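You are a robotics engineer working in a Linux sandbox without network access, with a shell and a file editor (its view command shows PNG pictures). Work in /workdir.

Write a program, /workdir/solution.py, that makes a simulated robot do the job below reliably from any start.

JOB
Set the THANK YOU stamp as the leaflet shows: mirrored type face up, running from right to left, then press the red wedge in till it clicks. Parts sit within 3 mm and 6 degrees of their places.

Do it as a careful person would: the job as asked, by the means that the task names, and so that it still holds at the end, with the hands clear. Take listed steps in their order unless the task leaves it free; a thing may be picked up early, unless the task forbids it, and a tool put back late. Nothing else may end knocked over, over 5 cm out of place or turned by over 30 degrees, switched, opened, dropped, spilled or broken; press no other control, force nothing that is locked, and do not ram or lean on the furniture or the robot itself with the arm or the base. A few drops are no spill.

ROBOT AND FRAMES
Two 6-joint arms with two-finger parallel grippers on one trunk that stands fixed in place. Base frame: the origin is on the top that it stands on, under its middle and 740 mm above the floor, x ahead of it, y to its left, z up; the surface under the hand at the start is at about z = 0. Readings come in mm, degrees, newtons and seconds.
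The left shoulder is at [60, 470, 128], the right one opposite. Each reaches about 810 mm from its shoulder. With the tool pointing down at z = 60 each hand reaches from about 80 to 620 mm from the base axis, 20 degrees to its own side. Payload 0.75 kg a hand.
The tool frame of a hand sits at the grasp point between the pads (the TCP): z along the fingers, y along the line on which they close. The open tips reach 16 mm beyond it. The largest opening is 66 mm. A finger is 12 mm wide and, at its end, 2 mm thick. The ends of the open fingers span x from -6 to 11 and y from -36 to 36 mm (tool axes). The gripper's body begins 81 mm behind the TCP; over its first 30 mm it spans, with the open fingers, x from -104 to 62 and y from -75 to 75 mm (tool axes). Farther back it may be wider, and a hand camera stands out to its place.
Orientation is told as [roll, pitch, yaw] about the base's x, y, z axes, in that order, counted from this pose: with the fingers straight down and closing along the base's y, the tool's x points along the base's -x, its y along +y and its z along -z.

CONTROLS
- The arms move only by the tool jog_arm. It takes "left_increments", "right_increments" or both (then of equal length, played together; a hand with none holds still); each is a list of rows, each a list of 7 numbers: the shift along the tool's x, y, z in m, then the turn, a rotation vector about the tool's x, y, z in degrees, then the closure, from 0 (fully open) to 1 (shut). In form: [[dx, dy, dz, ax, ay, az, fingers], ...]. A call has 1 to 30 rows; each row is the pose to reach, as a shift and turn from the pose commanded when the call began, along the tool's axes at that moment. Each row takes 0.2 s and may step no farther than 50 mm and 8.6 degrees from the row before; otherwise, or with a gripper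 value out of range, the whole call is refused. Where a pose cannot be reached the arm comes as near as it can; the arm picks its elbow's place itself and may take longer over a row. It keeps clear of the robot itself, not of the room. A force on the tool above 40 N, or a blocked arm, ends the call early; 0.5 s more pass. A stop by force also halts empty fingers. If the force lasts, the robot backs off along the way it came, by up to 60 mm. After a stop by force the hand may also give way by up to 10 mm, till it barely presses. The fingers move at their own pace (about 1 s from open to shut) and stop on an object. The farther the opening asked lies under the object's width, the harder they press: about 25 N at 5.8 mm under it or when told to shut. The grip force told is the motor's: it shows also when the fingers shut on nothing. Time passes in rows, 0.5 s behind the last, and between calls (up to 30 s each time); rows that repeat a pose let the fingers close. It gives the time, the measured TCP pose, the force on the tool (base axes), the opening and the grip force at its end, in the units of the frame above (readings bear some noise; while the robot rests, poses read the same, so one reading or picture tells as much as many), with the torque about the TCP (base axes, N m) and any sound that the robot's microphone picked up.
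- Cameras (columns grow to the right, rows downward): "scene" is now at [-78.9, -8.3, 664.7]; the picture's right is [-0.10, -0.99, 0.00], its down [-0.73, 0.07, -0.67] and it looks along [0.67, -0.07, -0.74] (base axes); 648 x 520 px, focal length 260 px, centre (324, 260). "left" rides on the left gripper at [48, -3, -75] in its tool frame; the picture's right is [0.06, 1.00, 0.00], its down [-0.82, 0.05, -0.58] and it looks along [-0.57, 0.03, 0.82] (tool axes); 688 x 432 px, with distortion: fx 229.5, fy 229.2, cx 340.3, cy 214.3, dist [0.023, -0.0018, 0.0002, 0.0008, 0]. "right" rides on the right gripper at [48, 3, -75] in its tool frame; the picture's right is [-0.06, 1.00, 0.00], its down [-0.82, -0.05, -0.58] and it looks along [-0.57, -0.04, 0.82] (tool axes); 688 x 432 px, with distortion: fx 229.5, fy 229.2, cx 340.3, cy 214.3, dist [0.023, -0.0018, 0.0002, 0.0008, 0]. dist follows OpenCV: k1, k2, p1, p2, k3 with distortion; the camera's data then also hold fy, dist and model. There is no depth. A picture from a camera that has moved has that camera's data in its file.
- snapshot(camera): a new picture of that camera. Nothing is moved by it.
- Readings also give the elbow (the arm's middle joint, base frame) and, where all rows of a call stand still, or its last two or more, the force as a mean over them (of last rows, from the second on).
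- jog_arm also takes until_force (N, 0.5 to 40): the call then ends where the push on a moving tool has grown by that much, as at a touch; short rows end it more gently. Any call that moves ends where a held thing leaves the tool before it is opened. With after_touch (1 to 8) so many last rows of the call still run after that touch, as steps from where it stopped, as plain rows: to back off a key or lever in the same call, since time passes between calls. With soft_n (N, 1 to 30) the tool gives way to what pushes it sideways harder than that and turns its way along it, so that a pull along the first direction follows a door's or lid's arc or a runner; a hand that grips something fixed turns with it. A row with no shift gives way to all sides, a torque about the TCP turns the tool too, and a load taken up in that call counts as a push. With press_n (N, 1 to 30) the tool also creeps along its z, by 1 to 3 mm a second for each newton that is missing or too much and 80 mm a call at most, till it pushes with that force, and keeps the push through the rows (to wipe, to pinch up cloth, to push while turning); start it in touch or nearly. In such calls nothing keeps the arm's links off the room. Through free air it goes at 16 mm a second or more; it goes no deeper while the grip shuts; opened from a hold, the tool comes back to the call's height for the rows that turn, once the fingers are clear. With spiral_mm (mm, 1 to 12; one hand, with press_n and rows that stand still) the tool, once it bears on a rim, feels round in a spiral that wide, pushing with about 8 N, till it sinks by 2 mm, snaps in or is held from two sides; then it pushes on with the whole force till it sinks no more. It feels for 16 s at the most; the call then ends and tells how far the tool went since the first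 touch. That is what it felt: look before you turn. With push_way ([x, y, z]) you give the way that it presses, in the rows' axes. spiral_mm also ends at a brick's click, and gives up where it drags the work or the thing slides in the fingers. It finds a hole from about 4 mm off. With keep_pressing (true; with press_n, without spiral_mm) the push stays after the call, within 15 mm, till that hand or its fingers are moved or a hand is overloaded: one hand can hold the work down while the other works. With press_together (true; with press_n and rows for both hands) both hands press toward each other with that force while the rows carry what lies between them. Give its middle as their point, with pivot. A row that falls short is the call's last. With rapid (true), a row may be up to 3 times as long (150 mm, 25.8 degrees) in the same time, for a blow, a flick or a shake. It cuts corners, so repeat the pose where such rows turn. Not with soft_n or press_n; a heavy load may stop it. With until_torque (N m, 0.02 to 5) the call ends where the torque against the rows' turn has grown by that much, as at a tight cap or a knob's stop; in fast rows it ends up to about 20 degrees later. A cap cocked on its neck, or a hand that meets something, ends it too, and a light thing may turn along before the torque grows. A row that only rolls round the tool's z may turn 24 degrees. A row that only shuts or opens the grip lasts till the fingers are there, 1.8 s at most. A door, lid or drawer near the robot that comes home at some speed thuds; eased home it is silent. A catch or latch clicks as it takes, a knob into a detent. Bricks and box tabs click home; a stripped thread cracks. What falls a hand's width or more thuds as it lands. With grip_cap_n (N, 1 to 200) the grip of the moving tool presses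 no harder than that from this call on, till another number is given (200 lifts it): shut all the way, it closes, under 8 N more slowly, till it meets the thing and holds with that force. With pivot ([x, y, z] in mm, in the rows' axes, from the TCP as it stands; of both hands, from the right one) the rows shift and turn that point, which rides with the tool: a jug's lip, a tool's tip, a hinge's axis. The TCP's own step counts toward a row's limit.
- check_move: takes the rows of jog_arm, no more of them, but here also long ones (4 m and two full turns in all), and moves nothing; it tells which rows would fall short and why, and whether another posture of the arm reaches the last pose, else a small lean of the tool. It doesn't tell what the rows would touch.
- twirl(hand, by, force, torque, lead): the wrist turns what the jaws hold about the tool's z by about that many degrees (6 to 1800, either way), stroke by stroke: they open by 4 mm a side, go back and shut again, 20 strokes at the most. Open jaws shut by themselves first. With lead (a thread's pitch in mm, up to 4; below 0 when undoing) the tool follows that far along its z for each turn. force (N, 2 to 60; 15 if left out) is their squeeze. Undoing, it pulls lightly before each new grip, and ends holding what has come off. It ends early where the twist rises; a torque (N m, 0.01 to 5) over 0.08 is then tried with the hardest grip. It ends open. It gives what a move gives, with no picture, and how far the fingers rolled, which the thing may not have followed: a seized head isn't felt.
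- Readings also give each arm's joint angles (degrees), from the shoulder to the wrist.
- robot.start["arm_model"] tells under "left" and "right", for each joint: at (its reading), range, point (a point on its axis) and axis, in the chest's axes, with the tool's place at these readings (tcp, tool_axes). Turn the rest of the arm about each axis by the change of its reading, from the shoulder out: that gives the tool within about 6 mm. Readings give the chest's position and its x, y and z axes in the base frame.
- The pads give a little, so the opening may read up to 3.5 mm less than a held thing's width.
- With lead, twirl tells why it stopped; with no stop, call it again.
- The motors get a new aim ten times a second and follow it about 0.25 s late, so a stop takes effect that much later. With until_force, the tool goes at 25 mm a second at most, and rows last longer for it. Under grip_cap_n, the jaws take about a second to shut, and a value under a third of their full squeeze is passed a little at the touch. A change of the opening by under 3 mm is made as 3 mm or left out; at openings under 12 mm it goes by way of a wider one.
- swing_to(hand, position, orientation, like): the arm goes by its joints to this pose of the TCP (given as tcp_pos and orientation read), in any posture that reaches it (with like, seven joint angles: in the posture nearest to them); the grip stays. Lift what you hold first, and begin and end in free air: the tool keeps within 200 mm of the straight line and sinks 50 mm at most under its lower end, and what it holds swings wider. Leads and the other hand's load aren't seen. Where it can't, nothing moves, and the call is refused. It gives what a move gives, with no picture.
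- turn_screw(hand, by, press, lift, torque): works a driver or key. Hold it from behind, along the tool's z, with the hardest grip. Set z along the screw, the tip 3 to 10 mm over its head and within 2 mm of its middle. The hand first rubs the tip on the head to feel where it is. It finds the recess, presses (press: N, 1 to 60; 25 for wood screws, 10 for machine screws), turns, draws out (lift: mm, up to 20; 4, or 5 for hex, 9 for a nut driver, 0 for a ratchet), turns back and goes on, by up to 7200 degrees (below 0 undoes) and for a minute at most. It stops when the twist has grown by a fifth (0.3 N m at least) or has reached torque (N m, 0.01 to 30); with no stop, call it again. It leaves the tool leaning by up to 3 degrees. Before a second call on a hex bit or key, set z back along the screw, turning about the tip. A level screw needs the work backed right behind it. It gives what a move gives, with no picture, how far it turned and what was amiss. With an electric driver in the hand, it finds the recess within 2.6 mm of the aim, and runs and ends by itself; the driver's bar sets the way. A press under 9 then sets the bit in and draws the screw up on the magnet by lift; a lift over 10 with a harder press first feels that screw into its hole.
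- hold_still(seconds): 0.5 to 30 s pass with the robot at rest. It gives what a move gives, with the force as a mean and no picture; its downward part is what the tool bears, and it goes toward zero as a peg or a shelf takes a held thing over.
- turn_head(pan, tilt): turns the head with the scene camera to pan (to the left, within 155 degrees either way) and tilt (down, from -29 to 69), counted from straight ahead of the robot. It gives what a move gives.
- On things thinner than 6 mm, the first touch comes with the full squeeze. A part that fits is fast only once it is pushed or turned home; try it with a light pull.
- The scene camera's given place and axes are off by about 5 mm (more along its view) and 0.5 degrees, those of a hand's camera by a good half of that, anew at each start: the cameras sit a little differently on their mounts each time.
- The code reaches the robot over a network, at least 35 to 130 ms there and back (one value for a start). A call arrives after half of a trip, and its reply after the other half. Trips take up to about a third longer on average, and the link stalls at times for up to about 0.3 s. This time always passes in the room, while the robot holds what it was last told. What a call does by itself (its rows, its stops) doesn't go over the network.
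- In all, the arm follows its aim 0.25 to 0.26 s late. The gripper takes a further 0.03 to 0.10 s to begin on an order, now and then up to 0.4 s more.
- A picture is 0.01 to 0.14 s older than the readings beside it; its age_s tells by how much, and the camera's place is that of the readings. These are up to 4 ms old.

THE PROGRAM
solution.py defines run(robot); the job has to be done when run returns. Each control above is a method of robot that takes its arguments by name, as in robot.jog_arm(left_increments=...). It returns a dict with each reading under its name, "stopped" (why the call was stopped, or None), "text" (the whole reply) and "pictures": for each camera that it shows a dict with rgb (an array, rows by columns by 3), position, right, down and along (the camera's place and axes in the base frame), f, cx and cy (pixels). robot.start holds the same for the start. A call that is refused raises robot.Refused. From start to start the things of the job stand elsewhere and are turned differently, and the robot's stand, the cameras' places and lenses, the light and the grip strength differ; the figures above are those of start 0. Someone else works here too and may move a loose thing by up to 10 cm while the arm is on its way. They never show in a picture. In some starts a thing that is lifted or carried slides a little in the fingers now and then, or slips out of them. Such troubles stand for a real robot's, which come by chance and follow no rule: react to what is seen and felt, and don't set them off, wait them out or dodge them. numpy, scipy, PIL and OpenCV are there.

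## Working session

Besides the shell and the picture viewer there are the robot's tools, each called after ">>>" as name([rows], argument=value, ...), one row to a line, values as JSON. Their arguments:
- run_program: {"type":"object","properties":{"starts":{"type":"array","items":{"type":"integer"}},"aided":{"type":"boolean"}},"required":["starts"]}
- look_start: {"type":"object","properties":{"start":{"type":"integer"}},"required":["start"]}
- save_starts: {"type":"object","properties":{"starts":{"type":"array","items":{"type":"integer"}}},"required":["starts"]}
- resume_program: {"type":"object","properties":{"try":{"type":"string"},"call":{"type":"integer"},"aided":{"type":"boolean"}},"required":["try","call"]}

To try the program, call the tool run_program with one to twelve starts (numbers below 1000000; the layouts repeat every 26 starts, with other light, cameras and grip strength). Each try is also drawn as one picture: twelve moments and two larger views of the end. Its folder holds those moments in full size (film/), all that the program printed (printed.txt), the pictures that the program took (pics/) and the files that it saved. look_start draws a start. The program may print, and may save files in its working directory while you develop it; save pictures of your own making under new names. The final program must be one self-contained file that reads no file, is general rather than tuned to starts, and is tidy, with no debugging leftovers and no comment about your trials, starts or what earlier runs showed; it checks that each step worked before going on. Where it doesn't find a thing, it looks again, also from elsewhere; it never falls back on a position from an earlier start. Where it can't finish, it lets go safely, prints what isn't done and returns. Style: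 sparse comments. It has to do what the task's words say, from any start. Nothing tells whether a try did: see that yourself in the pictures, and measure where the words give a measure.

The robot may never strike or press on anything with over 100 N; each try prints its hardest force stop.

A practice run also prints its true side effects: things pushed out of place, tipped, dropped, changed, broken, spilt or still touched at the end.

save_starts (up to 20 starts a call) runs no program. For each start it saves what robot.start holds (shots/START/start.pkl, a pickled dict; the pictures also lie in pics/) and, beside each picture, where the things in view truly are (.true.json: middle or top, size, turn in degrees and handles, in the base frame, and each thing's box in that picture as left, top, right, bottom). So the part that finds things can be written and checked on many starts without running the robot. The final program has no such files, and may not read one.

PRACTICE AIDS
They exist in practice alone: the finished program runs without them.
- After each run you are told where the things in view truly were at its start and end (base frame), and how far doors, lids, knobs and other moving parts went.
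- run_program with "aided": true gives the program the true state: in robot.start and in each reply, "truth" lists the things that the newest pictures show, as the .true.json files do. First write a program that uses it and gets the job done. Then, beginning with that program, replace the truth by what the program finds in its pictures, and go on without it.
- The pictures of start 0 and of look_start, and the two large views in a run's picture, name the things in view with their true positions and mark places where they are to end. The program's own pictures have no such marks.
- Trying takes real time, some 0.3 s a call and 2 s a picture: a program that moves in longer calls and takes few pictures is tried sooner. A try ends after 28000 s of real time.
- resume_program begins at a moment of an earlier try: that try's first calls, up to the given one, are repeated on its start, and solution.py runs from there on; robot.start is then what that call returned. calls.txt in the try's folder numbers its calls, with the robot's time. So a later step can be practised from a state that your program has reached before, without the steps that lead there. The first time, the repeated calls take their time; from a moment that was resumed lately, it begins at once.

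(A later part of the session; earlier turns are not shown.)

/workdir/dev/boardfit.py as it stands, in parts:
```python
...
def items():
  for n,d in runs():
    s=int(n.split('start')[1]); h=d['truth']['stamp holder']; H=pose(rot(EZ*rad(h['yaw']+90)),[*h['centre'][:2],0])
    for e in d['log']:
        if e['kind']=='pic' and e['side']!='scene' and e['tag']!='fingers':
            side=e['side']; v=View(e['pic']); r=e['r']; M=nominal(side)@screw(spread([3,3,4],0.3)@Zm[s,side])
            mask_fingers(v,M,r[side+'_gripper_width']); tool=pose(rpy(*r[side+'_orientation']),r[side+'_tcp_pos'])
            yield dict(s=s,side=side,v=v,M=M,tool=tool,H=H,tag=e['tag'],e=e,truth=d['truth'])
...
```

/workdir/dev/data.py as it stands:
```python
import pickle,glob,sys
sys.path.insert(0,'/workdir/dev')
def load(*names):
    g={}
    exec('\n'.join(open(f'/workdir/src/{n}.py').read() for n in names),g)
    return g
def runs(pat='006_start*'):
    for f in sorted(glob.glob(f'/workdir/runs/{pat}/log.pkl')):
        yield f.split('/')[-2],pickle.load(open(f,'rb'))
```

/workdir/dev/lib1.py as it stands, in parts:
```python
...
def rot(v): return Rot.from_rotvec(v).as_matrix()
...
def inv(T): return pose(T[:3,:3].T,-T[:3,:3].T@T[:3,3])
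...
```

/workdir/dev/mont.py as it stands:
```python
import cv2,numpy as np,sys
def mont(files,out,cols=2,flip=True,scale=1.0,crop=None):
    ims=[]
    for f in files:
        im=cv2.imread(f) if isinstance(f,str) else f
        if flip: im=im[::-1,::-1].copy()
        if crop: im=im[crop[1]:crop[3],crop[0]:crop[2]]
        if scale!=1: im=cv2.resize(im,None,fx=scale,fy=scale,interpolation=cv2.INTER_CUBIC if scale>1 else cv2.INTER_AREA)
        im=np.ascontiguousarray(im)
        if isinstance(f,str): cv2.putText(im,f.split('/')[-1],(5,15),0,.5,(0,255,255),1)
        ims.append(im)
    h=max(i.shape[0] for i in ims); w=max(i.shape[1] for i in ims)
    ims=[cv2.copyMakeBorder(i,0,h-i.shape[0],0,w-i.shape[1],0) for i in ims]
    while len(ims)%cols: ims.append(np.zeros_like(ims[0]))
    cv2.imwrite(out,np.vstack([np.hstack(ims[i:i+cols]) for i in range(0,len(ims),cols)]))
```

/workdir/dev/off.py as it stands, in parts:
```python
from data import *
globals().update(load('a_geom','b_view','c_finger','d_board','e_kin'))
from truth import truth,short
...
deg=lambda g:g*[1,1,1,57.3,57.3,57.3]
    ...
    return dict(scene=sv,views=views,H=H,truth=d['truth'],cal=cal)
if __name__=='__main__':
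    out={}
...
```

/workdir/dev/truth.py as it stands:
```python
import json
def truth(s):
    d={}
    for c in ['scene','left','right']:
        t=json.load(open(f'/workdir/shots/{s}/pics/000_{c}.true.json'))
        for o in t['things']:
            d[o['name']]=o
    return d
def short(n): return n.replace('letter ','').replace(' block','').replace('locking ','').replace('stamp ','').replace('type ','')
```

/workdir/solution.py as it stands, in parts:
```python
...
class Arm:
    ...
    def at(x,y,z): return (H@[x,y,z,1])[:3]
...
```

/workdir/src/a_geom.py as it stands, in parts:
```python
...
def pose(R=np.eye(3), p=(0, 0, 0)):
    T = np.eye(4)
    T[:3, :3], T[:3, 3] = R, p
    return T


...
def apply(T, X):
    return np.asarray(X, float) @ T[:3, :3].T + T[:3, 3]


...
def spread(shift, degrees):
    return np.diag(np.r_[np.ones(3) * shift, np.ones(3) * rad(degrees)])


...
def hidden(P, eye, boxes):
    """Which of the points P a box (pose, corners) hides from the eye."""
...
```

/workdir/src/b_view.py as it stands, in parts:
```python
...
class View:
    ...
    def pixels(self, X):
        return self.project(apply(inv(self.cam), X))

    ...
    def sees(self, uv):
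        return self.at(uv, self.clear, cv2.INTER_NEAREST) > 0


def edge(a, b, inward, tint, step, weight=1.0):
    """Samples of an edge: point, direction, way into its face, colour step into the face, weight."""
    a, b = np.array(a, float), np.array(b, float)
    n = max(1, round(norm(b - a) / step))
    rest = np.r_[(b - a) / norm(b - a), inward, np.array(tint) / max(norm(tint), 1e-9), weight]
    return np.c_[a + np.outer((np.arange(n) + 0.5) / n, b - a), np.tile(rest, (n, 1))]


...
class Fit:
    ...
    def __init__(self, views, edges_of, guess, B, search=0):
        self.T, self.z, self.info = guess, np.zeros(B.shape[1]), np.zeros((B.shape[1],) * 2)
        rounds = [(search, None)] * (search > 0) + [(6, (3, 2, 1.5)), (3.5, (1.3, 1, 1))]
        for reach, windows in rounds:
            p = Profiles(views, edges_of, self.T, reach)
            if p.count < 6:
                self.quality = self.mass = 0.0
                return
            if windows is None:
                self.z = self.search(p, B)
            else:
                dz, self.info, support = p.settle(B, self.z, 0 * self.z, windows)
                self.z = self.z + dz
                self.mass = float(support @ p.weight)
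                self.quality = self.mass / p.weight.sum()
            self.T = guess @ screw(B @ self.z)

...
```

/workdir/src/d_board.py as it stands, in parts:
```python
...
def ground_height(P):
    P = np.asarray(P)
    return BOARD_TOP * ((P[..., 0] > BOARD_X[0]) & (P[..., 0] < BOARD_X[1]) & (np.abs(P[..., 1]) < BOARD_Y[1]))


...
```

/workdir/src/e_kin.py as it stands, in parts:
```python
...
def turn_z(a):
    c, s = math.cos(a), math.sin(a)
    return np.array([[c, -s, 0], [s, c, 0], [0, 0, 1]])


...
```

```bash
cd /workdir && sed -i 's/rounds = \[(search, None)\] \* (search > 0)/rounds = [(search, None)] * bool(search)/' src/b_view.py && cd dev && python off.py | grep -v "near" | head -150
```

```text
leaflet [ 2.7 -1.5  0.  -0.   0.   0. ] 0.6268913745880127
mount [ 0.5  1.5 -0.9 -0.3  0.  -0.2]
  holder               True [-0.3  3.   0.1 -0.6 -0.4 -2.1] 0.05
  survey               True [-1.7  0.   0.3  0.1 -0.   0.1] 0.05
  survey               True [-0.1 -0.7  0.5 -0.1  0.  -0. ] 0.03
  survey               True [-0.  -0.3  0.1 -0.  -0.   0. ] 0.01
  holder               True [-0.2 -0.1 -0.2  0.1  0.   0. ] 0.02
  holder               True [-0.1 -0.1  0.1  0.   0.   0. ] 0.02
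  holder               True [-0.2 -0.   0.1  0.  -0.   0.1] 0.02
  holder               True [-0.2 -0.1 -0.  -0.   0.   0. ] 0.01
  holder               True [-0.1  0.1 -0.  -0.   0.  -0. ] 0.02
  holder               True [ 0.1 -0.  -0.1 -0.   0.   0. ] 0.02
  holder               True [ 0.1 -0.2 -0.  -0.  -0.  -0. ] 0.02
  holder               True [ 0.1 -0.3 -0.   0.  -0.  -0. ] 0.02
mount [ 5.2  1.3 -5.7 -0.1  0.   0.2]
  holder               True [ 4.4  6.6 -2.2 -0.8 -4.6  0.8] 0.06
  survey               True [ 2.1 -0.4 -0.7 -0.  -0.1  0. ] 0.04
  survey               True [0.4 1.1 0.6 0.2 0.  0.1] 0.03
  survey               False [ 0.  0.  0.  0. -0. -0.] 0.01
  holder               True [-0.   0.1 -0.3 -0.1 -0.  -0. ] 0.02
  holder               True [-0.1 -0.3 -0.2 -0.1 -0.  -0. ] 0.02
  holder               True [0.1 0.2 0.  0.1 0.  0. ] 0.02
  holder               True [ 0.1 -0.2 -0.2 -0.   0.   0. ] 0.02
  holder               True [ 0.2 -0.  -0.1 -0.  -0.   0. ] 0.01
  holder               True [-0.3 -0.   0.1  0.   0.   0. ] 0.01
  holder               True [-0.1 -0.1 -0.1 -0.1  0.  -0. ] 0.02
  holder               True [ 0.1  0.   0.2 -0.  -0.  -0. ] 0.02
0.1 0.3 0.4 0.5 0.3 0.3 0.3 0.3 0.4 0.1 0.1 0.2 0.1 0.1 0.1 0.1 0.0 0.1 0.1 0.1 0.2 0.2 0.3 0.2 0.3 0.2 0.1 0.1 0.1 0.1 0.1 0.1 0.1 0.2 0.1 0.1 board [ 2.8 -1.4  0.   0.   0.   0. ]
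leaflet [ 2.4  1.3  0.  -0.   0.   0. ] 0.6331691741943359
mount [ 1.6 -2.  -0.6 -0.1 -0.1  0.1]
  holder               True [-17.4  -4.2   1.4  -2.    0.6   1.4] 0.05
  survey               True [-1.4 -0.2  0.2 -0.  -0.1  0. ] 0.05
  survey               True [ 0.1 -0.2  0.1 -0.   0.  -0. ] 0.01
  survey               True [-0.1 -0.1 -0.1 -0.   0.   0. ] 0.01
  holder               True [-0.2  0.2 -0.  -0.   0.1  0. ] 0.02
  holder               True [ 0.1 -0.  -0.1  0.  -0.   0. ] 0.02
  holder               True [-0.  -0.  -0.1  0.  -0.   0. ] 0.01
  holder               True [ 0.2 -0.  -0.2  0.  -0.   0. ] 0.01
  holder               True [ 0.1  0.1  0.2 -0.1 -0.   0. ] 0.01
  holder               True [ 0.  -0.1 -0.  -0.1 -0.   0. ] 0.02
  holder               True [ 0.  -0.   0.2  0.  -0.  -0.1] 0.02
  holder               True [ 0.  -0.2 -0.1 -0.   0.   0. ] 0.02
mount [ 2.2 -0.  -0.9 -0.   0.1 -0.1]
  holder               True [-3.3 -2.5 -0.5  0.3 -0.8 -0.6] 0.06
  survey               True [-0.4  0.8  1.5  0.  -0.  -0. ] 0.04
  survey               True [-0.1  0.2  0.3  0.  -0.1  0. ] 0.01
  survey               True [ 0.1  0.1 -0.   0.   0.   0. ] 0.01
  holder               True [-0.  -0.1 -0.1 -0.   0.   0. ] 0.02
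  holder               True [ 0.2  0.3  0.   0.  -0.   0. ] 0.02
  holder               True [ 0.1 -0.  -0.1 -0.   0.   0. ] 0.01
  holder               True [ 0.1 -0.  -0.  -0.   0.   0. ] 0.01
  holder               True [ 0.   0.1 -0.   0.  -0.   0. ] 0.02
  holder               True [-0.1  0.2  0.  -0.  -0.   0. ] 0.01
  holder               True [-0.2  0.  -0.1  0.  -0.  -0. ] 0.02
  holder               True [ 0.1  0.2  0.   0.  -0.  -0. ] 0.02
0.3 0.6 0.5 1.0 0.3 0.9 0.3 0.1 0.1 0.2 0.2 0.1 0.1 0.2 0.1 0.1 0.2 0.1 0.2 0.3 0.5 0.3 0.6 0.3 0.1 0.4 0.3 0.2 0.2 0.2 0.0 0.1 0.2 0.0 0.1 0.0 board [ 3.  -1.7  0.   0.   0.  -0.1]
leaflet [ 3.2 -0.5  0.  -0.  -0.  -0. ] 0.663076639175415
mount [-1.4 -0.   2.  -0.2 -0.1 -0. ]
  holder               True [-4.2 -8.1  0.6 -1.7 -1.5  3. ] 0.05
  survey               True [ 0.6  0.4  0.6  0.  -0.1  0. ] 0.04
  survey               True [-0.   0.   0.1  0.  -0.  -0. ] 0.01
  survey               False [ 0.  0.  0. -0.  0.  0.] 0.01
  holder               True [-0.2  0.2 -0.   0.1  0.   0. ] 0.02
  holder               True [ 0.2  0.1 -0.  -0.   0.   0. ] 0.02
  holder               True [ 0.2  0.  -0.2  0.  -0.   0. ] 0.02
  holder               True [-0.4 -0.2 -0.1  0.   0.   0. ] 0.01
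  holder               True [ 0.2 -0.  -0.   0.  -0.   0. ] 0.02
  holder               True [ 0.3 -0.1 -0.   0.  -0.   0. ] 0.02
  holder               True [-0.   0.1  0.1 -0.  -0.  -0. ] 0.02
  holder               True [ 0.6 -0.3 -0.1 -0.  -0.   0. ] 0.02
mount [-4.7 -1.9  3.9  0.1  0.  -0. ]
  holder               True [-3.7 12.7  0.9  3.4 -2.3  2. ] 0.03
  survey               True [-0.5  0.5 -0.2  0.1  0.  -0.1] 0.05
  survey               True [-0.4 -0.8 -0.4 -0.1 -0.1 -0. ] 0.03
  survey               False [0. 0. 0. 0. 0. 0.] 0.02
  holder               True [-0.6 -0.  -0.2 -0.1 -0.   0. ] 0.02
  holder               True [ 0.1  0.1  0.1 -0.  -0.   0. ] 0.01
  holder               True [-0.1  0.2  0.1  0.   0.   0. ] 0.01
  holder               True [ 0.  -0.1 -0.2  0.  -0.   0. ] 0.01
  holder               True [-0.3  0.  -0.2  0.   0.   0. ] 0.01
  holder               True [ 0.1  0.   0.1  0.  -0.  -0. ] 0.01
  holder               True [-0.1 -0.1 -0.  -0.  -0.  -0. ] 0.01
0.2 0.3 0.3 0.3 0.3 0.3 0.2 0.2 0.2 0.2 0.1 0.1 0.2 0.3 0.1 0.3 0.1 0.2 0.2 0.3 0.3 0.4 0.4 0.3 0.1 0.3 0.1 0.2 0.2 0.1 0.1 0.1 0.1 0.1 0.0 board [10.7  0.1  0.   0.   0.   0.2]
leaflet [ 2.5 -1.   0.   0.   0.   0. ] 0.6342353820800781
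mount [ 2.3  1.2 -3.2  0.2 -0.  -0.1]
  holder               True [-1.2 13.1  0.   2.2  1.2  2.1] 0.05
  survey               True [-1.2 -0.3  1.  -0.  -0.  -0. ] 0.04
  survey               True [ 0.1 -0.6  0.6 -0.2  0.  -0. ] 0.03
  survey               True [-0.  -0.2 -0.1 -0.   0.   0. ] 0.02
  holder               True [ 0.1 -0.2 -0.2  0.1  0.   0. ] 0.02
  holder               True [ 0.  -0.2 -0.1  0.   0.  -0. ] 0.02
  holder               True [ 0.  -0.  -0.1  0.   0.   0. ] 0.01
  holder               True [ 0.  -0.1  0.1 -0.   0.   0. ] 0.01
  holder               True [ 0.1 -0.1  0.1  0.  -0.   0. ] 0.02
  holder               True [ 0.1 -0.2 -0.1 -0.   0.   0. ] 0.01
  holder               True [-0.  -0.   0.1 -0.  -0.  -0. ] 0.02
  holder               True [ 0.4 -0.4  0.1 -0.  -0.  -0.1] 0.02
mount [-0.1  1.1  0.5  0.1  0.   0.1]
  holder               True [-4.3 -6.3  0.1 -1.2  0.2 -2.2] 0.05
  survey               True [ 1.   0.   0.4 -0.  -0.1 -0. ] 0.04
  survey               True [ 0.1  0.2  0.1  0.  -0.   0. ] 0.03
  survey               True [ 0.   0.3  0.   0.   0.  -0. ] 0.01
  holder               True [-0.3  0.1 -0.2 -0.1  0.  -0. ] 0.02
  holder               True [ 0.  -0.  -0.1 -0.   0.  -0. ] 0.02
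  holder               True [ 0.2 -0.  -0.2 -0.   0.  -0. ] 0.02
  holder               True [-0.   0.2  0.1 -0.   0.   0. ] 0.02
  holder               True [ 0.1 -0.  -0.2  0.1  0.   0. ] 0.02
  holder               True [-0.1  0.1 -0.   0.   0.1  0. ] 0.02
  holder               True [-0.1  0.   0.3 -0.  -0.   0. ] 0.02
  holder               True [-0.  -0.2 -0.  -0.  -0.  -0. ] 0.02
0.1 0.3 0.3 0.2 0.3 0.5 0.3 0.3 0.3 0.4 0.2 0.1 0.1 0.3 0.2 0.2 0.1 0.1 0.3 0.3 0.3 0.5 0.1 0.1 0.2 0.2 0.2 0.1 0.3 0.2 0.1 0.0 0.2 0.1 0.2 0.0 board [-6.7 -0.2  0.   0.   0.   0.2]
```

```bash
cd /workdir/dev && cat >> off.py <<'E'
def mk(dct):
    v=View.__new__(View); v.__dict__.update(dct); v.img=v.img.astype(np.float32); return v
def saved(f='views006.pkl'):
    D=pickle.load(open(f,'rb'))
    for r in D.values(): r['scene']=mk(r['scene']); r['views']=[mk(v) for v in r['views']]
    return D
E
cat > glyph.py <<'E'
from off import *
D=saved(); G={}
for n,r in D.items():
    for name,t in r['truth'].items():
        if 'block' in name and t['tilt']==0:
            T=inv(r['H'])@pose(turn_z(rad(t['yaw'])),[*t['centre'][:2],t['foot_top_z'][0]+24.3])
            best=None
            for v in r['views']:
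                u,w=np.meshgrid(np.arange(-16,16,.125),np.arange(16,-16,-.125)); uv=v.pixels(apply(T,np.stack([u,w,0*u],-1)))
                if v.sees(uv).mean()>.97 and apply(inv(v.cam),T[:3,3])[2]>30:
                    d=v.cam[:3,3]-T[:3,3]; sc=d[2]/norm(d)**2
                    if best is None or sc>best[0]: best=sc,v.at(uv,mode=cv2.INTER_CUBIC)
            if best:
                im=np.clip(best[1][:,:,::-1],0,255).astype(np.uint8).copy(); w=t['size'][0]/2
                cv2.rectangle(im,(int(128-8*w),32),(int(128+8*w),224),(0,255,0)); G.setdefault(short(name),[]).append(im)
ims=[i for k in G for i in (G[k]*3)[:3]]
mont(ims,'a.png',cols=6,flip=False,scale=1.1)
E
python glyph.py
```

```text
(no output)
```

View /workdir/dev/a.png

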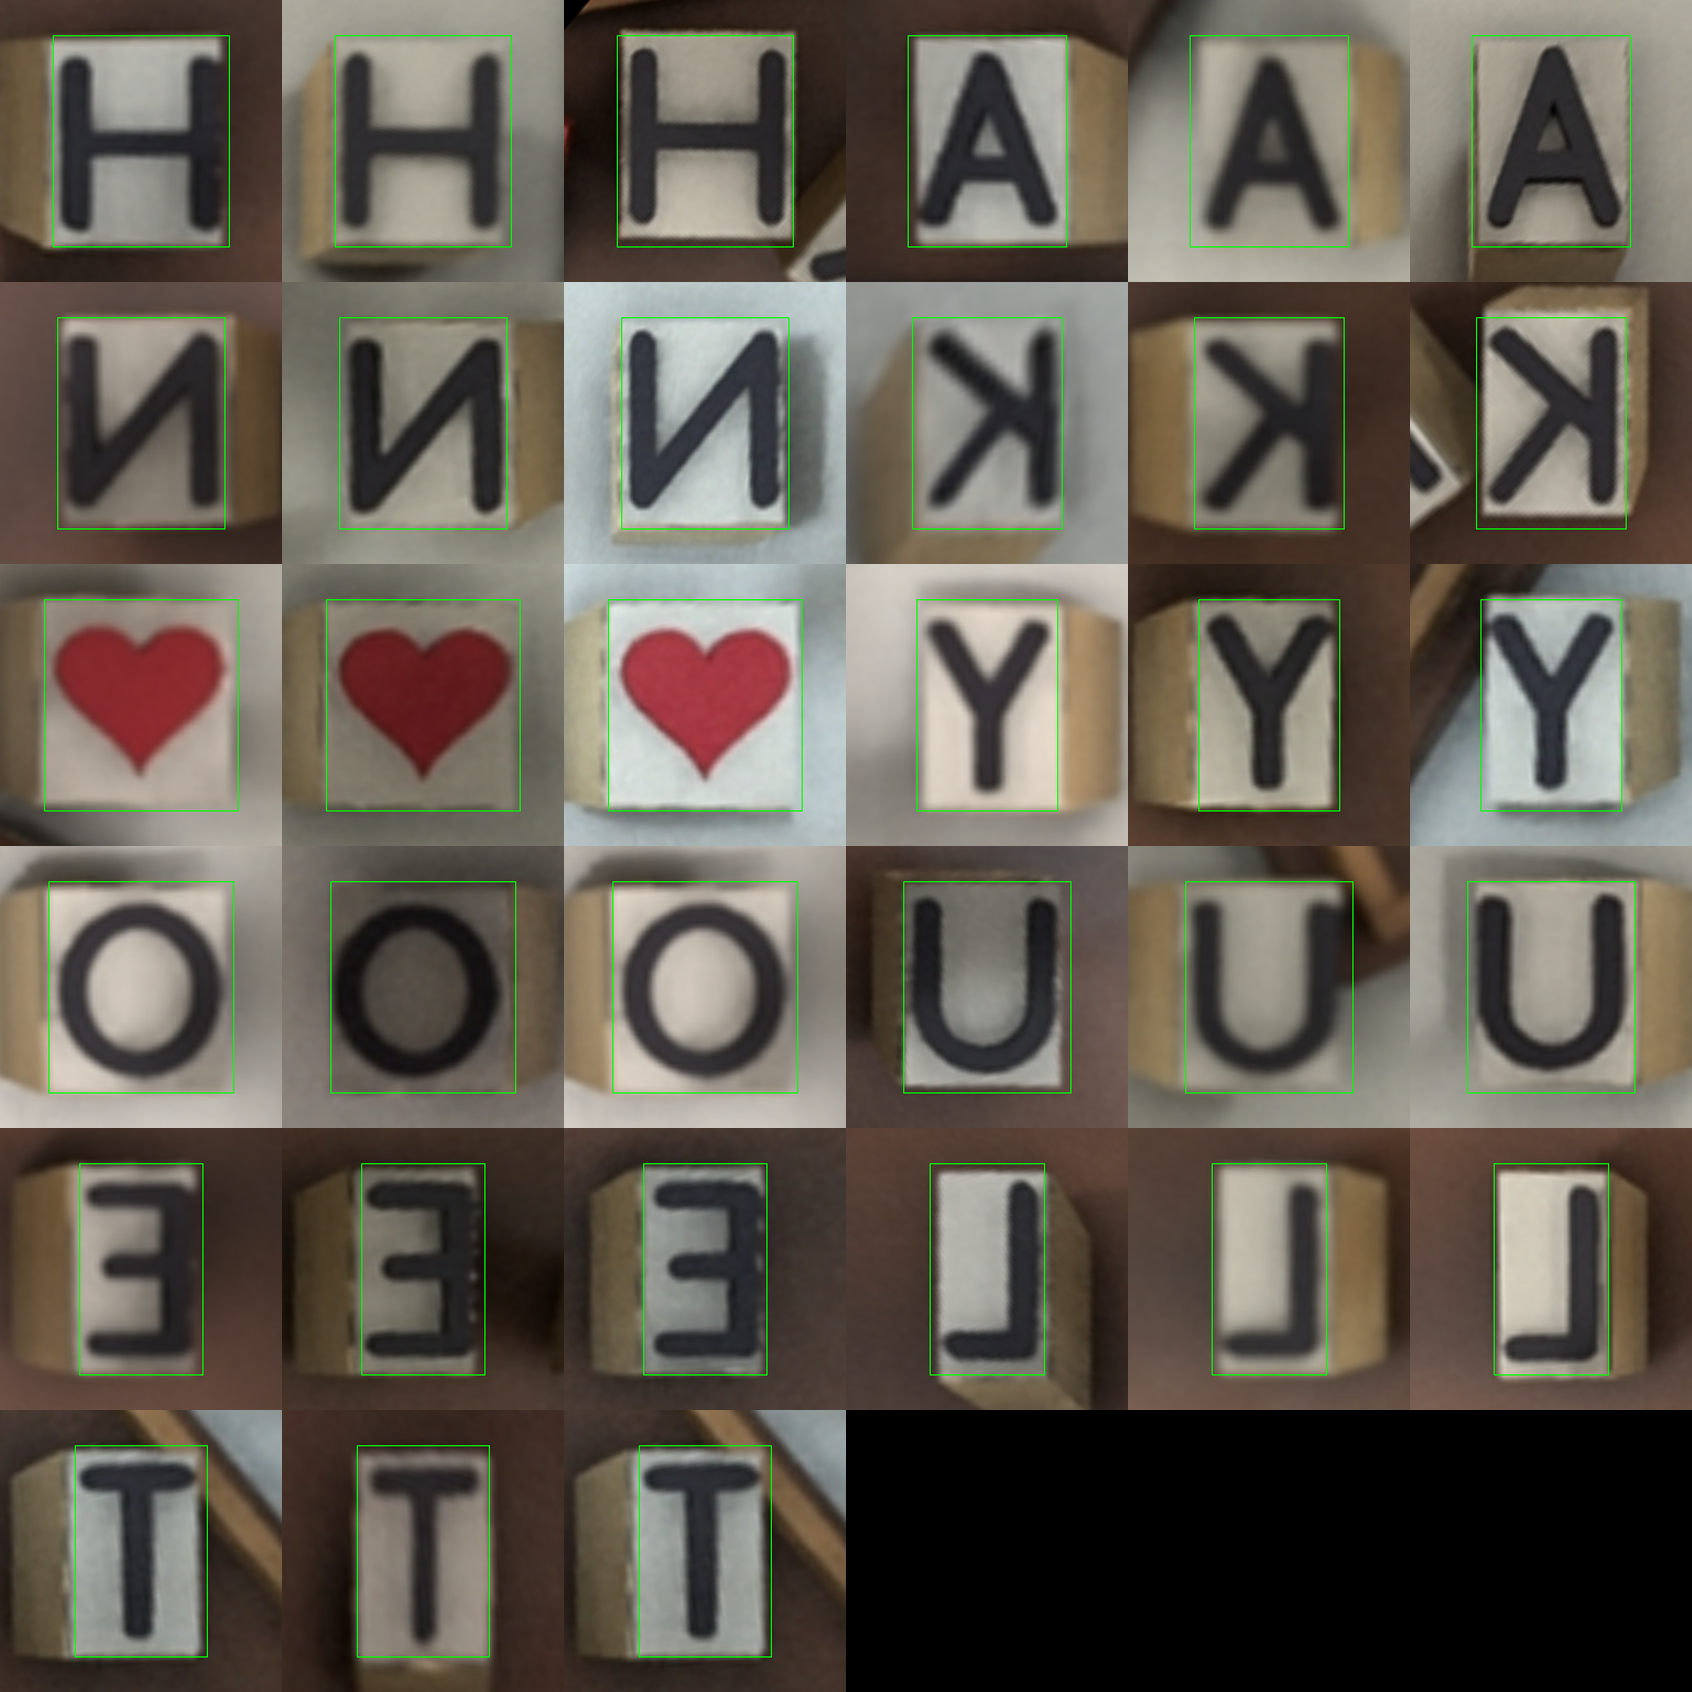

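```bash
cd /workdir && cat > src/f_shape.py <<'E'


# The parts: x across the row, y toward the letter's top, z out of the type face

ROW = ("T", "H", "A", "N", "K", "heart", "Y", "O", "U", "wedge")
WIDTHS = dict(T=15, H=20, A=18, N=19, K=17, heart=22, Y=16, O=21, U=19, wedge=14, E=14, L=13)
ARC = np.linspace(0, 2 * np.pi, 49)
STROKES = dict(
    T=[[(-1, 1), (1, 1)], [(0, 1), (0, -1)]],
    H=[[(-1, -1), (-1, 1)], [(1, -1), (1, 1)], [(-1, 0), (1, 0)]],
    A=[[(-1, -1), (0, 1), (1, -1)], [(-0.65, -0.33), (0.65, -0.33)]],
    N=[[(-1, 1), (-1, -1), (1, 1), (1, -1)]],
    K=[[(1, -1), (1, 1)], [(1, -0.24), (-1, 1)], [(0.3, 0.18), (-1, -1)]],
    Y=[[(-1, 1), (0, 0), (1, 1)], [(0, 0), (0, -1)]],
    O=[np.c_[np.cos(ARC), np.sin(ARC)]],
    U=[[(1, 1), *np.c_[np.cos(ARC[:25]), -0.22 - 0.78 * np.sin(ARC[:25])], (-1, 1)]],
    E=[[(-1, 1), (1, 1), (1, -1), (-1, -1)], [(1, 0), (-0.5, 0)]],
    L=[[(1, 1), (1, -1), (-1, -1)]])
INK_SCALE, INK_HALF = 10, 160
DIM = dict(relief=1.2, foot=(1.5, 1.5, 1.5), taper=(7.0, 3.0, 1.0), margin=2.75, rise=8.5, stroke=2.9)


def draw_ink(name):
    ink = np.zeros((2 * INK_HALF + 1,) * 2, np.uint8)
    if name == "heart":
        y = 2.5 + 13 * np.cos(ARC) - 5 * np.cos(2 * ARC) - 2 * np.cos(3 * ARC) - np.cos(4 * ARC)
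        curve = 0.6 * np.c_[16 * np.sin(ARC) ** 3, y]
        return cv2.fillPoly(ink, [np.rint(curve * INK_SCALE + INK_HALF).astype(np.int32)], 1)
    for line in STROKES[name]:
        curve = np.array(line) * [WIDTHS[name] / 2 - DIM["margin"], DIM["rise"]]
        cv2.polylines(ink, [np.rint(curve * INK_SCALE + INK_HALF).astype(np.int32)], False, 1,
                      round(DIM["stroke"] * INK_SCALE))
    return ink


class Shape:
    def __init__(self, name):
        self.name, self.typed = name, name != "wedge"
        self.half = np.array([WIDTHS[name], 24, 25 if self.typed else 21]) / 2
        self.box = np.array([-self.half, self.half])
        self.twofold = name in ("H", "N", "O", "wedge")
        x, y, z = self.half
        self.face_z = z - DIM["relief"] * self.typed
        rise, dx, dy = DIM["foot"] if self.typed else DIM["taper"]
        rings = [(x - dx, y - dy, -z), (x, y, rise - z), (x, y, self.face_z)]
        self.corners = np.array([(a * s, b * t, c) for a, b, c in rings for s, t in ((-1, -1), (1, -1), (1, 1), (-1, 1))])
        faces = [(8, 9, 10, 11), (3, 2, 1, 0)] + [(k + i, k + (i + 1) % 4, k + 4 + (i + 1) % 4, k + 4 + i)
                                                  for k in (0, 4) for i in range(4)]
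        loops = self.corners[np.array(faces)]
        self.middles = loops.mean(1)
        self.normals = np.cross(loops[:, 2] - loops[:, 0], loops[:, 3] - loops[:, 1])
        self.normals /= norm(self.normals, axis=1, keepdims=True)
        owner = {(f[i - 1], f[i]): n for n, f in enumerate(faces) for i in range(4)}
        body, between = [], []
        for (a, b), n in owner.items():
            if a < b:
                body.append(edge(self.corners[a], self.corners[b], EZ, ANY, 2.5))
                between += [sorted((n, owner[b, a]))] * len(body[-1])
        self.body, self.between = np.vstack(body), np.array(between)
        self.body[:, 6:9] = -self.body[:, :3] / norm(self.body[:, :3], axis=1, keepdims=True)
        if self.typed:
            self.ink = draw_ink(name)
            self.letter = self.trace_ink()
            u, v = np.meshgrid(np.arange(1 - x, x - 0.9), np.arange(1 - y, y - 0.9))
            self.face = np.c_[u.ravel(), v.ravel(), np.full(u.size, z - 0.5)]
            soft = cv2.GaussianBlur(self.ink.astype(np.float32), (0, 0), 0.6 * INK_SCALE)
            self.pattern = -soft[tuple(np.rint(self.face[:, 1::-1].T * INK_SCALE + INK_HALF).astype(int))]

    def trace_ink(self):
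        out = []
        for c in cv2.findContours(self.ink, cv2.RETR_LIST, cv2.CHAIN_APPROX_NONE)[0]:
            c = (c[:, 0] - INK_HALF) / INK_SCALE
            t = (np.roll(c, -4, 0) - np.roll(c, 4, 0))[::18]
            t /= norm(t, axis=1, keepdims=True)
            zero = np.zeros(len(t))
            out.append(np.c_[c[::18], zero, t, zero, t[:, 1], -t[:, 0], zero, np.tile(DARK, (len(t), 1)) / 3 ** 0.5, zero + 1])
        return np.vstack(out)

    def edges(self, view, T, others=(), letter=True):
        """The edges that the view should show, each with the colour step against what lies behind it."""
        eye = apply(inv(T), view.cam[:3, 3])
        facing = ((eye - self.middles) * self.normals).sum(1) / norm(eye)
        shown = (facing > 0.02)[self.between]
        at_plate = (self.between[:, 0] == 0) & shown[:, 0] & self.typed
        outline = shown.sum(1) == 1
        E = self.body.copy()
        P = apply(T, E[:, :3])
        ray = P - view.cam[:3, 3]
        on_board = ground_height(P + ray * (BOARD_TOP - P[:, 2:]) / np.minimum(ray[:, 2:], -1e-3)) > 0
        tints = [(-0.15, -0.42, -0.89), (0.7, 0.68, 0.2)] if self.typed else [(0.1, -0.72, -0.68), (0.86, -0.4, -0.3)]
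        E[:, 9:12] = np.array(tints)[on_board.astype(int)]
        E[at_plate & outline, 9:12] = 3 ** -0.5
        E[at_plate & ~outline, 6:12] = [0, 0, 0, -0.2, 0.2, 0.96]
        E[at_plate & ~outline, 6:8] = -E[at_plate & ~outline, :2] / 12
        E = E[np.where(at_plate, on_board | ~outline, outline)]
        if self.typed and letter and facing[0] > 0.25:
            L = self.letter.copy()
            L[:, 2] = np.where(((eye - L[:, :3]) * L[:, 6:9]).sum(1) > 0, self.half[2], self.face_z)
            E = np.vstack([E, L])
        return E[~hidden(apply(T, E[:, :3]), view.cam[:3, 3], others)]


SHAPES = {name: Shape(name) for name in WIDTHS}
E
cd dev && sed -i "s/'e_kin'))/'e_kin','f_shape'))/" off.py && cat > tp.py <<'E'
from off import *
def nm(name):
    n=short(name); return n.upper() if len(n)==1 else n
def true_poses(name,t,H):
    """candidate poses for a truth entry"""
    c=np.array(t['centre'],float); c[2]=np.mean(t['foot_top_z']); out=[]
    if t['tilt']==0: return [inv(H)@pose(turn_z(rad(t['yaw'])),c)]
    for a in range(0,360,15 if t['tilt']!=90 else 90):
        for k in ((0,1,2,3) if t['tilt']==90 else (0,)):
            ax=turn_z(rad(a+t['yaw']))@EX
            out.append(inv(H)@pose(rot(ax*rad(t['tilt']))@turn_z(rad(t['yaw']+90*k)),c))
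    return out
def crop(v,T,E,size=260,half=26):
    c=v.pixels(T[:3,3]); r=half*v.focal[0]/apply(inv(v.cam),T[:3,3])[2]; k=size/(2*r)
    A=np.array([[k,0,size/2-k*c[0]],[0,k,size/2-k*c[1]]]); im=cv2.warpAffine((255*(v.img[:,:,::-1]/255)**.75).astype(np.uint8),A,(size,size),flags=cv2.INTER_CUBIC)
    if E is not None:
      for u in v.pixels(apply(T,E[:,:3])): cv2.circle(im,tuple(np.rint(A@[*u,1]).astype(int)),1,(0,255,0),-1)
    return im
def good_views(r,T,dist=200):
    vs=[v for v in r['views'] if 30<apply(inv(v.cam),T[:3,3])[2] and norm(v.cam[:3,3]-T[:3,3])<dist and v.sees(v.pixels(apply(T,SHAPES['H'].corners))).mean()>.8]
    return sorted(vs,key=lambda v:norm(v.cam[:3,3]-T[:3,3]))
if __name__=='__main__':
  D=saved(); ims=[]; fits=[]
  for n,r in D.items():
    for name,t in r['truth'].items():
        if nm(name) not in SHAPES: continue
        S=SHAPES[nm(name)]; best=None
        for T in true_poses(name,t,r['H']):
            vs=good_views(r,T,230)[:5]
            if not vs: continue
            f=Fit(vs,S.edges,T,spread(.7,1.5 if t['tilt'] in(0,90) else 5))
            if best is None or f.quality>best.quality: best=f; T0=T; bv=vs
        if best is None: continue
        print(n[9:],nm(name),t['tilt'],len(bv),'%.2f'%best.quality,deg(gap(best.T,T0))); fits.append((n,nm(name),best.T,t['tilt']))
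        if t['tilt'] or nm(name) in 'KU':
            for v in bv[:2]: ims.append(crop(v,best.T,S.edges(v,best.T)))
  pickle.dump(fits,open('fits006.pkl','wb'))
  mont(ims,'a.png',cols=7)
  print(sorted(t['tilt'] for s in range(26) for k,t in truth(s).items() if 'block' in k and t['tilt']), [t['tilt'] for s in range(26) for k,t in truth(s).items() if 'wedge' in k])
E
python tp.py
```

```text
1 T 23 2 0.55 [ 0.3 -0.5 -0.6 -0.5  3.8 -0.9]
1 H 0 4 0.76 [ 0.1 -0.2 -0.5  0.1 -0.3  0.6]
1 A 0 5 0.70 [ 0.1 -0.1 -0.6  0.  -0.1  0.4]
1 N 0 5 0.64 [-0.   0.2 -0.6 -0.  -0.2  0.6]
1 K 0 2 0.65 [ 0.4 -0.7 -0.5  0.1 -0.2  0.3]
1 heart 0 4 0.45 [ 0.3  0.4 -0.6  0.3  0.4 -0.2]
1 Y 0 4 0.64 [-0.1  0.4 -0.4 -0.   0.3 -0.4]
1 O 0 2 0.69 [-0.3  0.  -0.3  0.1 -0.2  0.3]
1 U 0 5 0.52 [-0.1 -0.2 -0.6 -0.5 -0.3 -0. ]
1 wedge 90 3 0.61 [-0.   0.   0.3 -0.3 -0.4 -0.3]
1 E 0 5 0.66 [ 0.1  0.1 -0.6 -0.4 -0.  -0.1]
1 L 0 4 0.75 [ 0.  -0.2 -0.5  0.1 -0.   0.1]
14 T 90 1 0.17 [ 0.1  0.1  0.1 -0.4 -0.3  0.1]
14 H 0 5 0.54 [ 0.  -0.3 -0.3  0.  -0.3 -0.4]
14 A 0 3 0.58 [-0.  -0.4 -0.4  0.2 -0.7 -0.1]
14 N 0 2 0.75 [-0.1  0.4 -0.5  0.1  0.4  0.2]
14 K 0 5 0.60 [ 0.1 -0.2 -0.5  0.2 -0.4 -0.2]
14 heart 0 3 0.62 [-0.   0.3 -0.6  0.2  0.3 -0.1]
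14 Y 0 5 0.72 [-0.1  0.1 -0.7  0.1  0.  -0.6]
14 O 90 3 0.27 [ 0.3  0.2 -0.5 -0.1  1.1 -0.4]
14 U 0 3 0.52 [-0.3 -0.4 -0.5 -0.6  0.2 -0.1]
14 wedge 90 5 0.58 [ 0.2 -0.2  0.4  0.2 -0.4 -0.4]
14 L 0 4 0.71 [-0.  -0.3 -0.4 -0.4 -0.2 -0.2]
14 E 0 5 0.70 [ 0.   0.2 -0.8  0.1  0.1 -0.2]
20 T 0 3 0.79 [-0.4  0.2 -0.5  0.3  0.2  0.4]
20 H 0 4 0.69 [-0.3 -0.4 -0.5 -0.  -0.  -0.5]
20 A 0 3 0.49 [-0.2 -0.2 -0.1 -0.  -0.4  0.1]
20 N 0 4 0.68 [-0.   0.3 -0.6 -0.3  0.4  0.1]
20 K 0 4 0.67 [-0.7 -0.4 -0.5  0.   0.1 -0.3]
20 heart 0 2 0.66 [-0.  -0.  -0.5 -0.2  0.5 -0.4]
20 Y 0 3 0.73 [-0.3 -0.3 -0.5  0.2  0.2 -0.2]
20 O 18 4 0.58 [-0.1 -0.3 -0.6  0.2 -0.8  2. ]
20 U 0 2 0.65 [-0.2 -0.4 -0.4  0.6  0.1  0.1]
20 wedge 90 5 0.56 [-0.8 -0.6  0.2  0.3 -0.4 -0.3]
20 L 0 5 0.66 [-0.5 -0.1 -0.6 -0.2 -0.   0. ]
20 E 0 4 0.75 [-0.1 -0.2 -0.7  0.1  0.1  0.2]
4 T 0 5 0.70 [-0.   0.2 -0.7 -0.   0.3  0.1]
4 H 0 5 0.66 [ 0.1 -0.3 -0.8 -0.1 -0.2 -0.2]
4 A 0 4 0.69 [ 0.1 -0.3 -0.8  0.3 -0.1 -0. ]
4 N 0 2 0.61 [ 0.3  0.4 -0.5  0.7  0.4 -0.5]
4 K 0 5 0.72 [ 0.  -0.3 -0.6  0.  -0.1 -0.5]
4 heart 0 2 0.55 [ 0.3  0.7 -0.2  0.5  0.4  0.2]
4 Y 22 3 0.44 [ 0.2  0.5 -0.1 -0.1 -0.4  1.9]
4 O 0 1 0.60 [ 0.1  0.8 -0.  -0.9  0.1  0. ]
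4 U 0 3 0.59 [ 0.2 -0.2 -0.3  0.1  0.3 -0.2]
4 wedge 90 2 0.83 [-0.2 -0.7 -0.  -0.5 -0.2 -0.2]
4 L 0 5 0.73 [ 0.  -0.2 -0.7 -0.6  0.1 -0.2]
4 E 0 5 0.69 [ 0.1  0.2 -0.7 -0.2 -0.1 -0.2]
[18, 19, 21, 21, 22, 22, 23, 23, 23, 24, 24, 25, 32, 90, 90, 90, 90, 90, 90, 90, 90, 90, 90, 90, 90] [90, 90, 90, 90, 90, 90, 90, 90, 90, 90, 90, 90, 90, 90, 90, 90, 90, 90, 90, 90, 90, 90, 90, 90, 90, 90]
```

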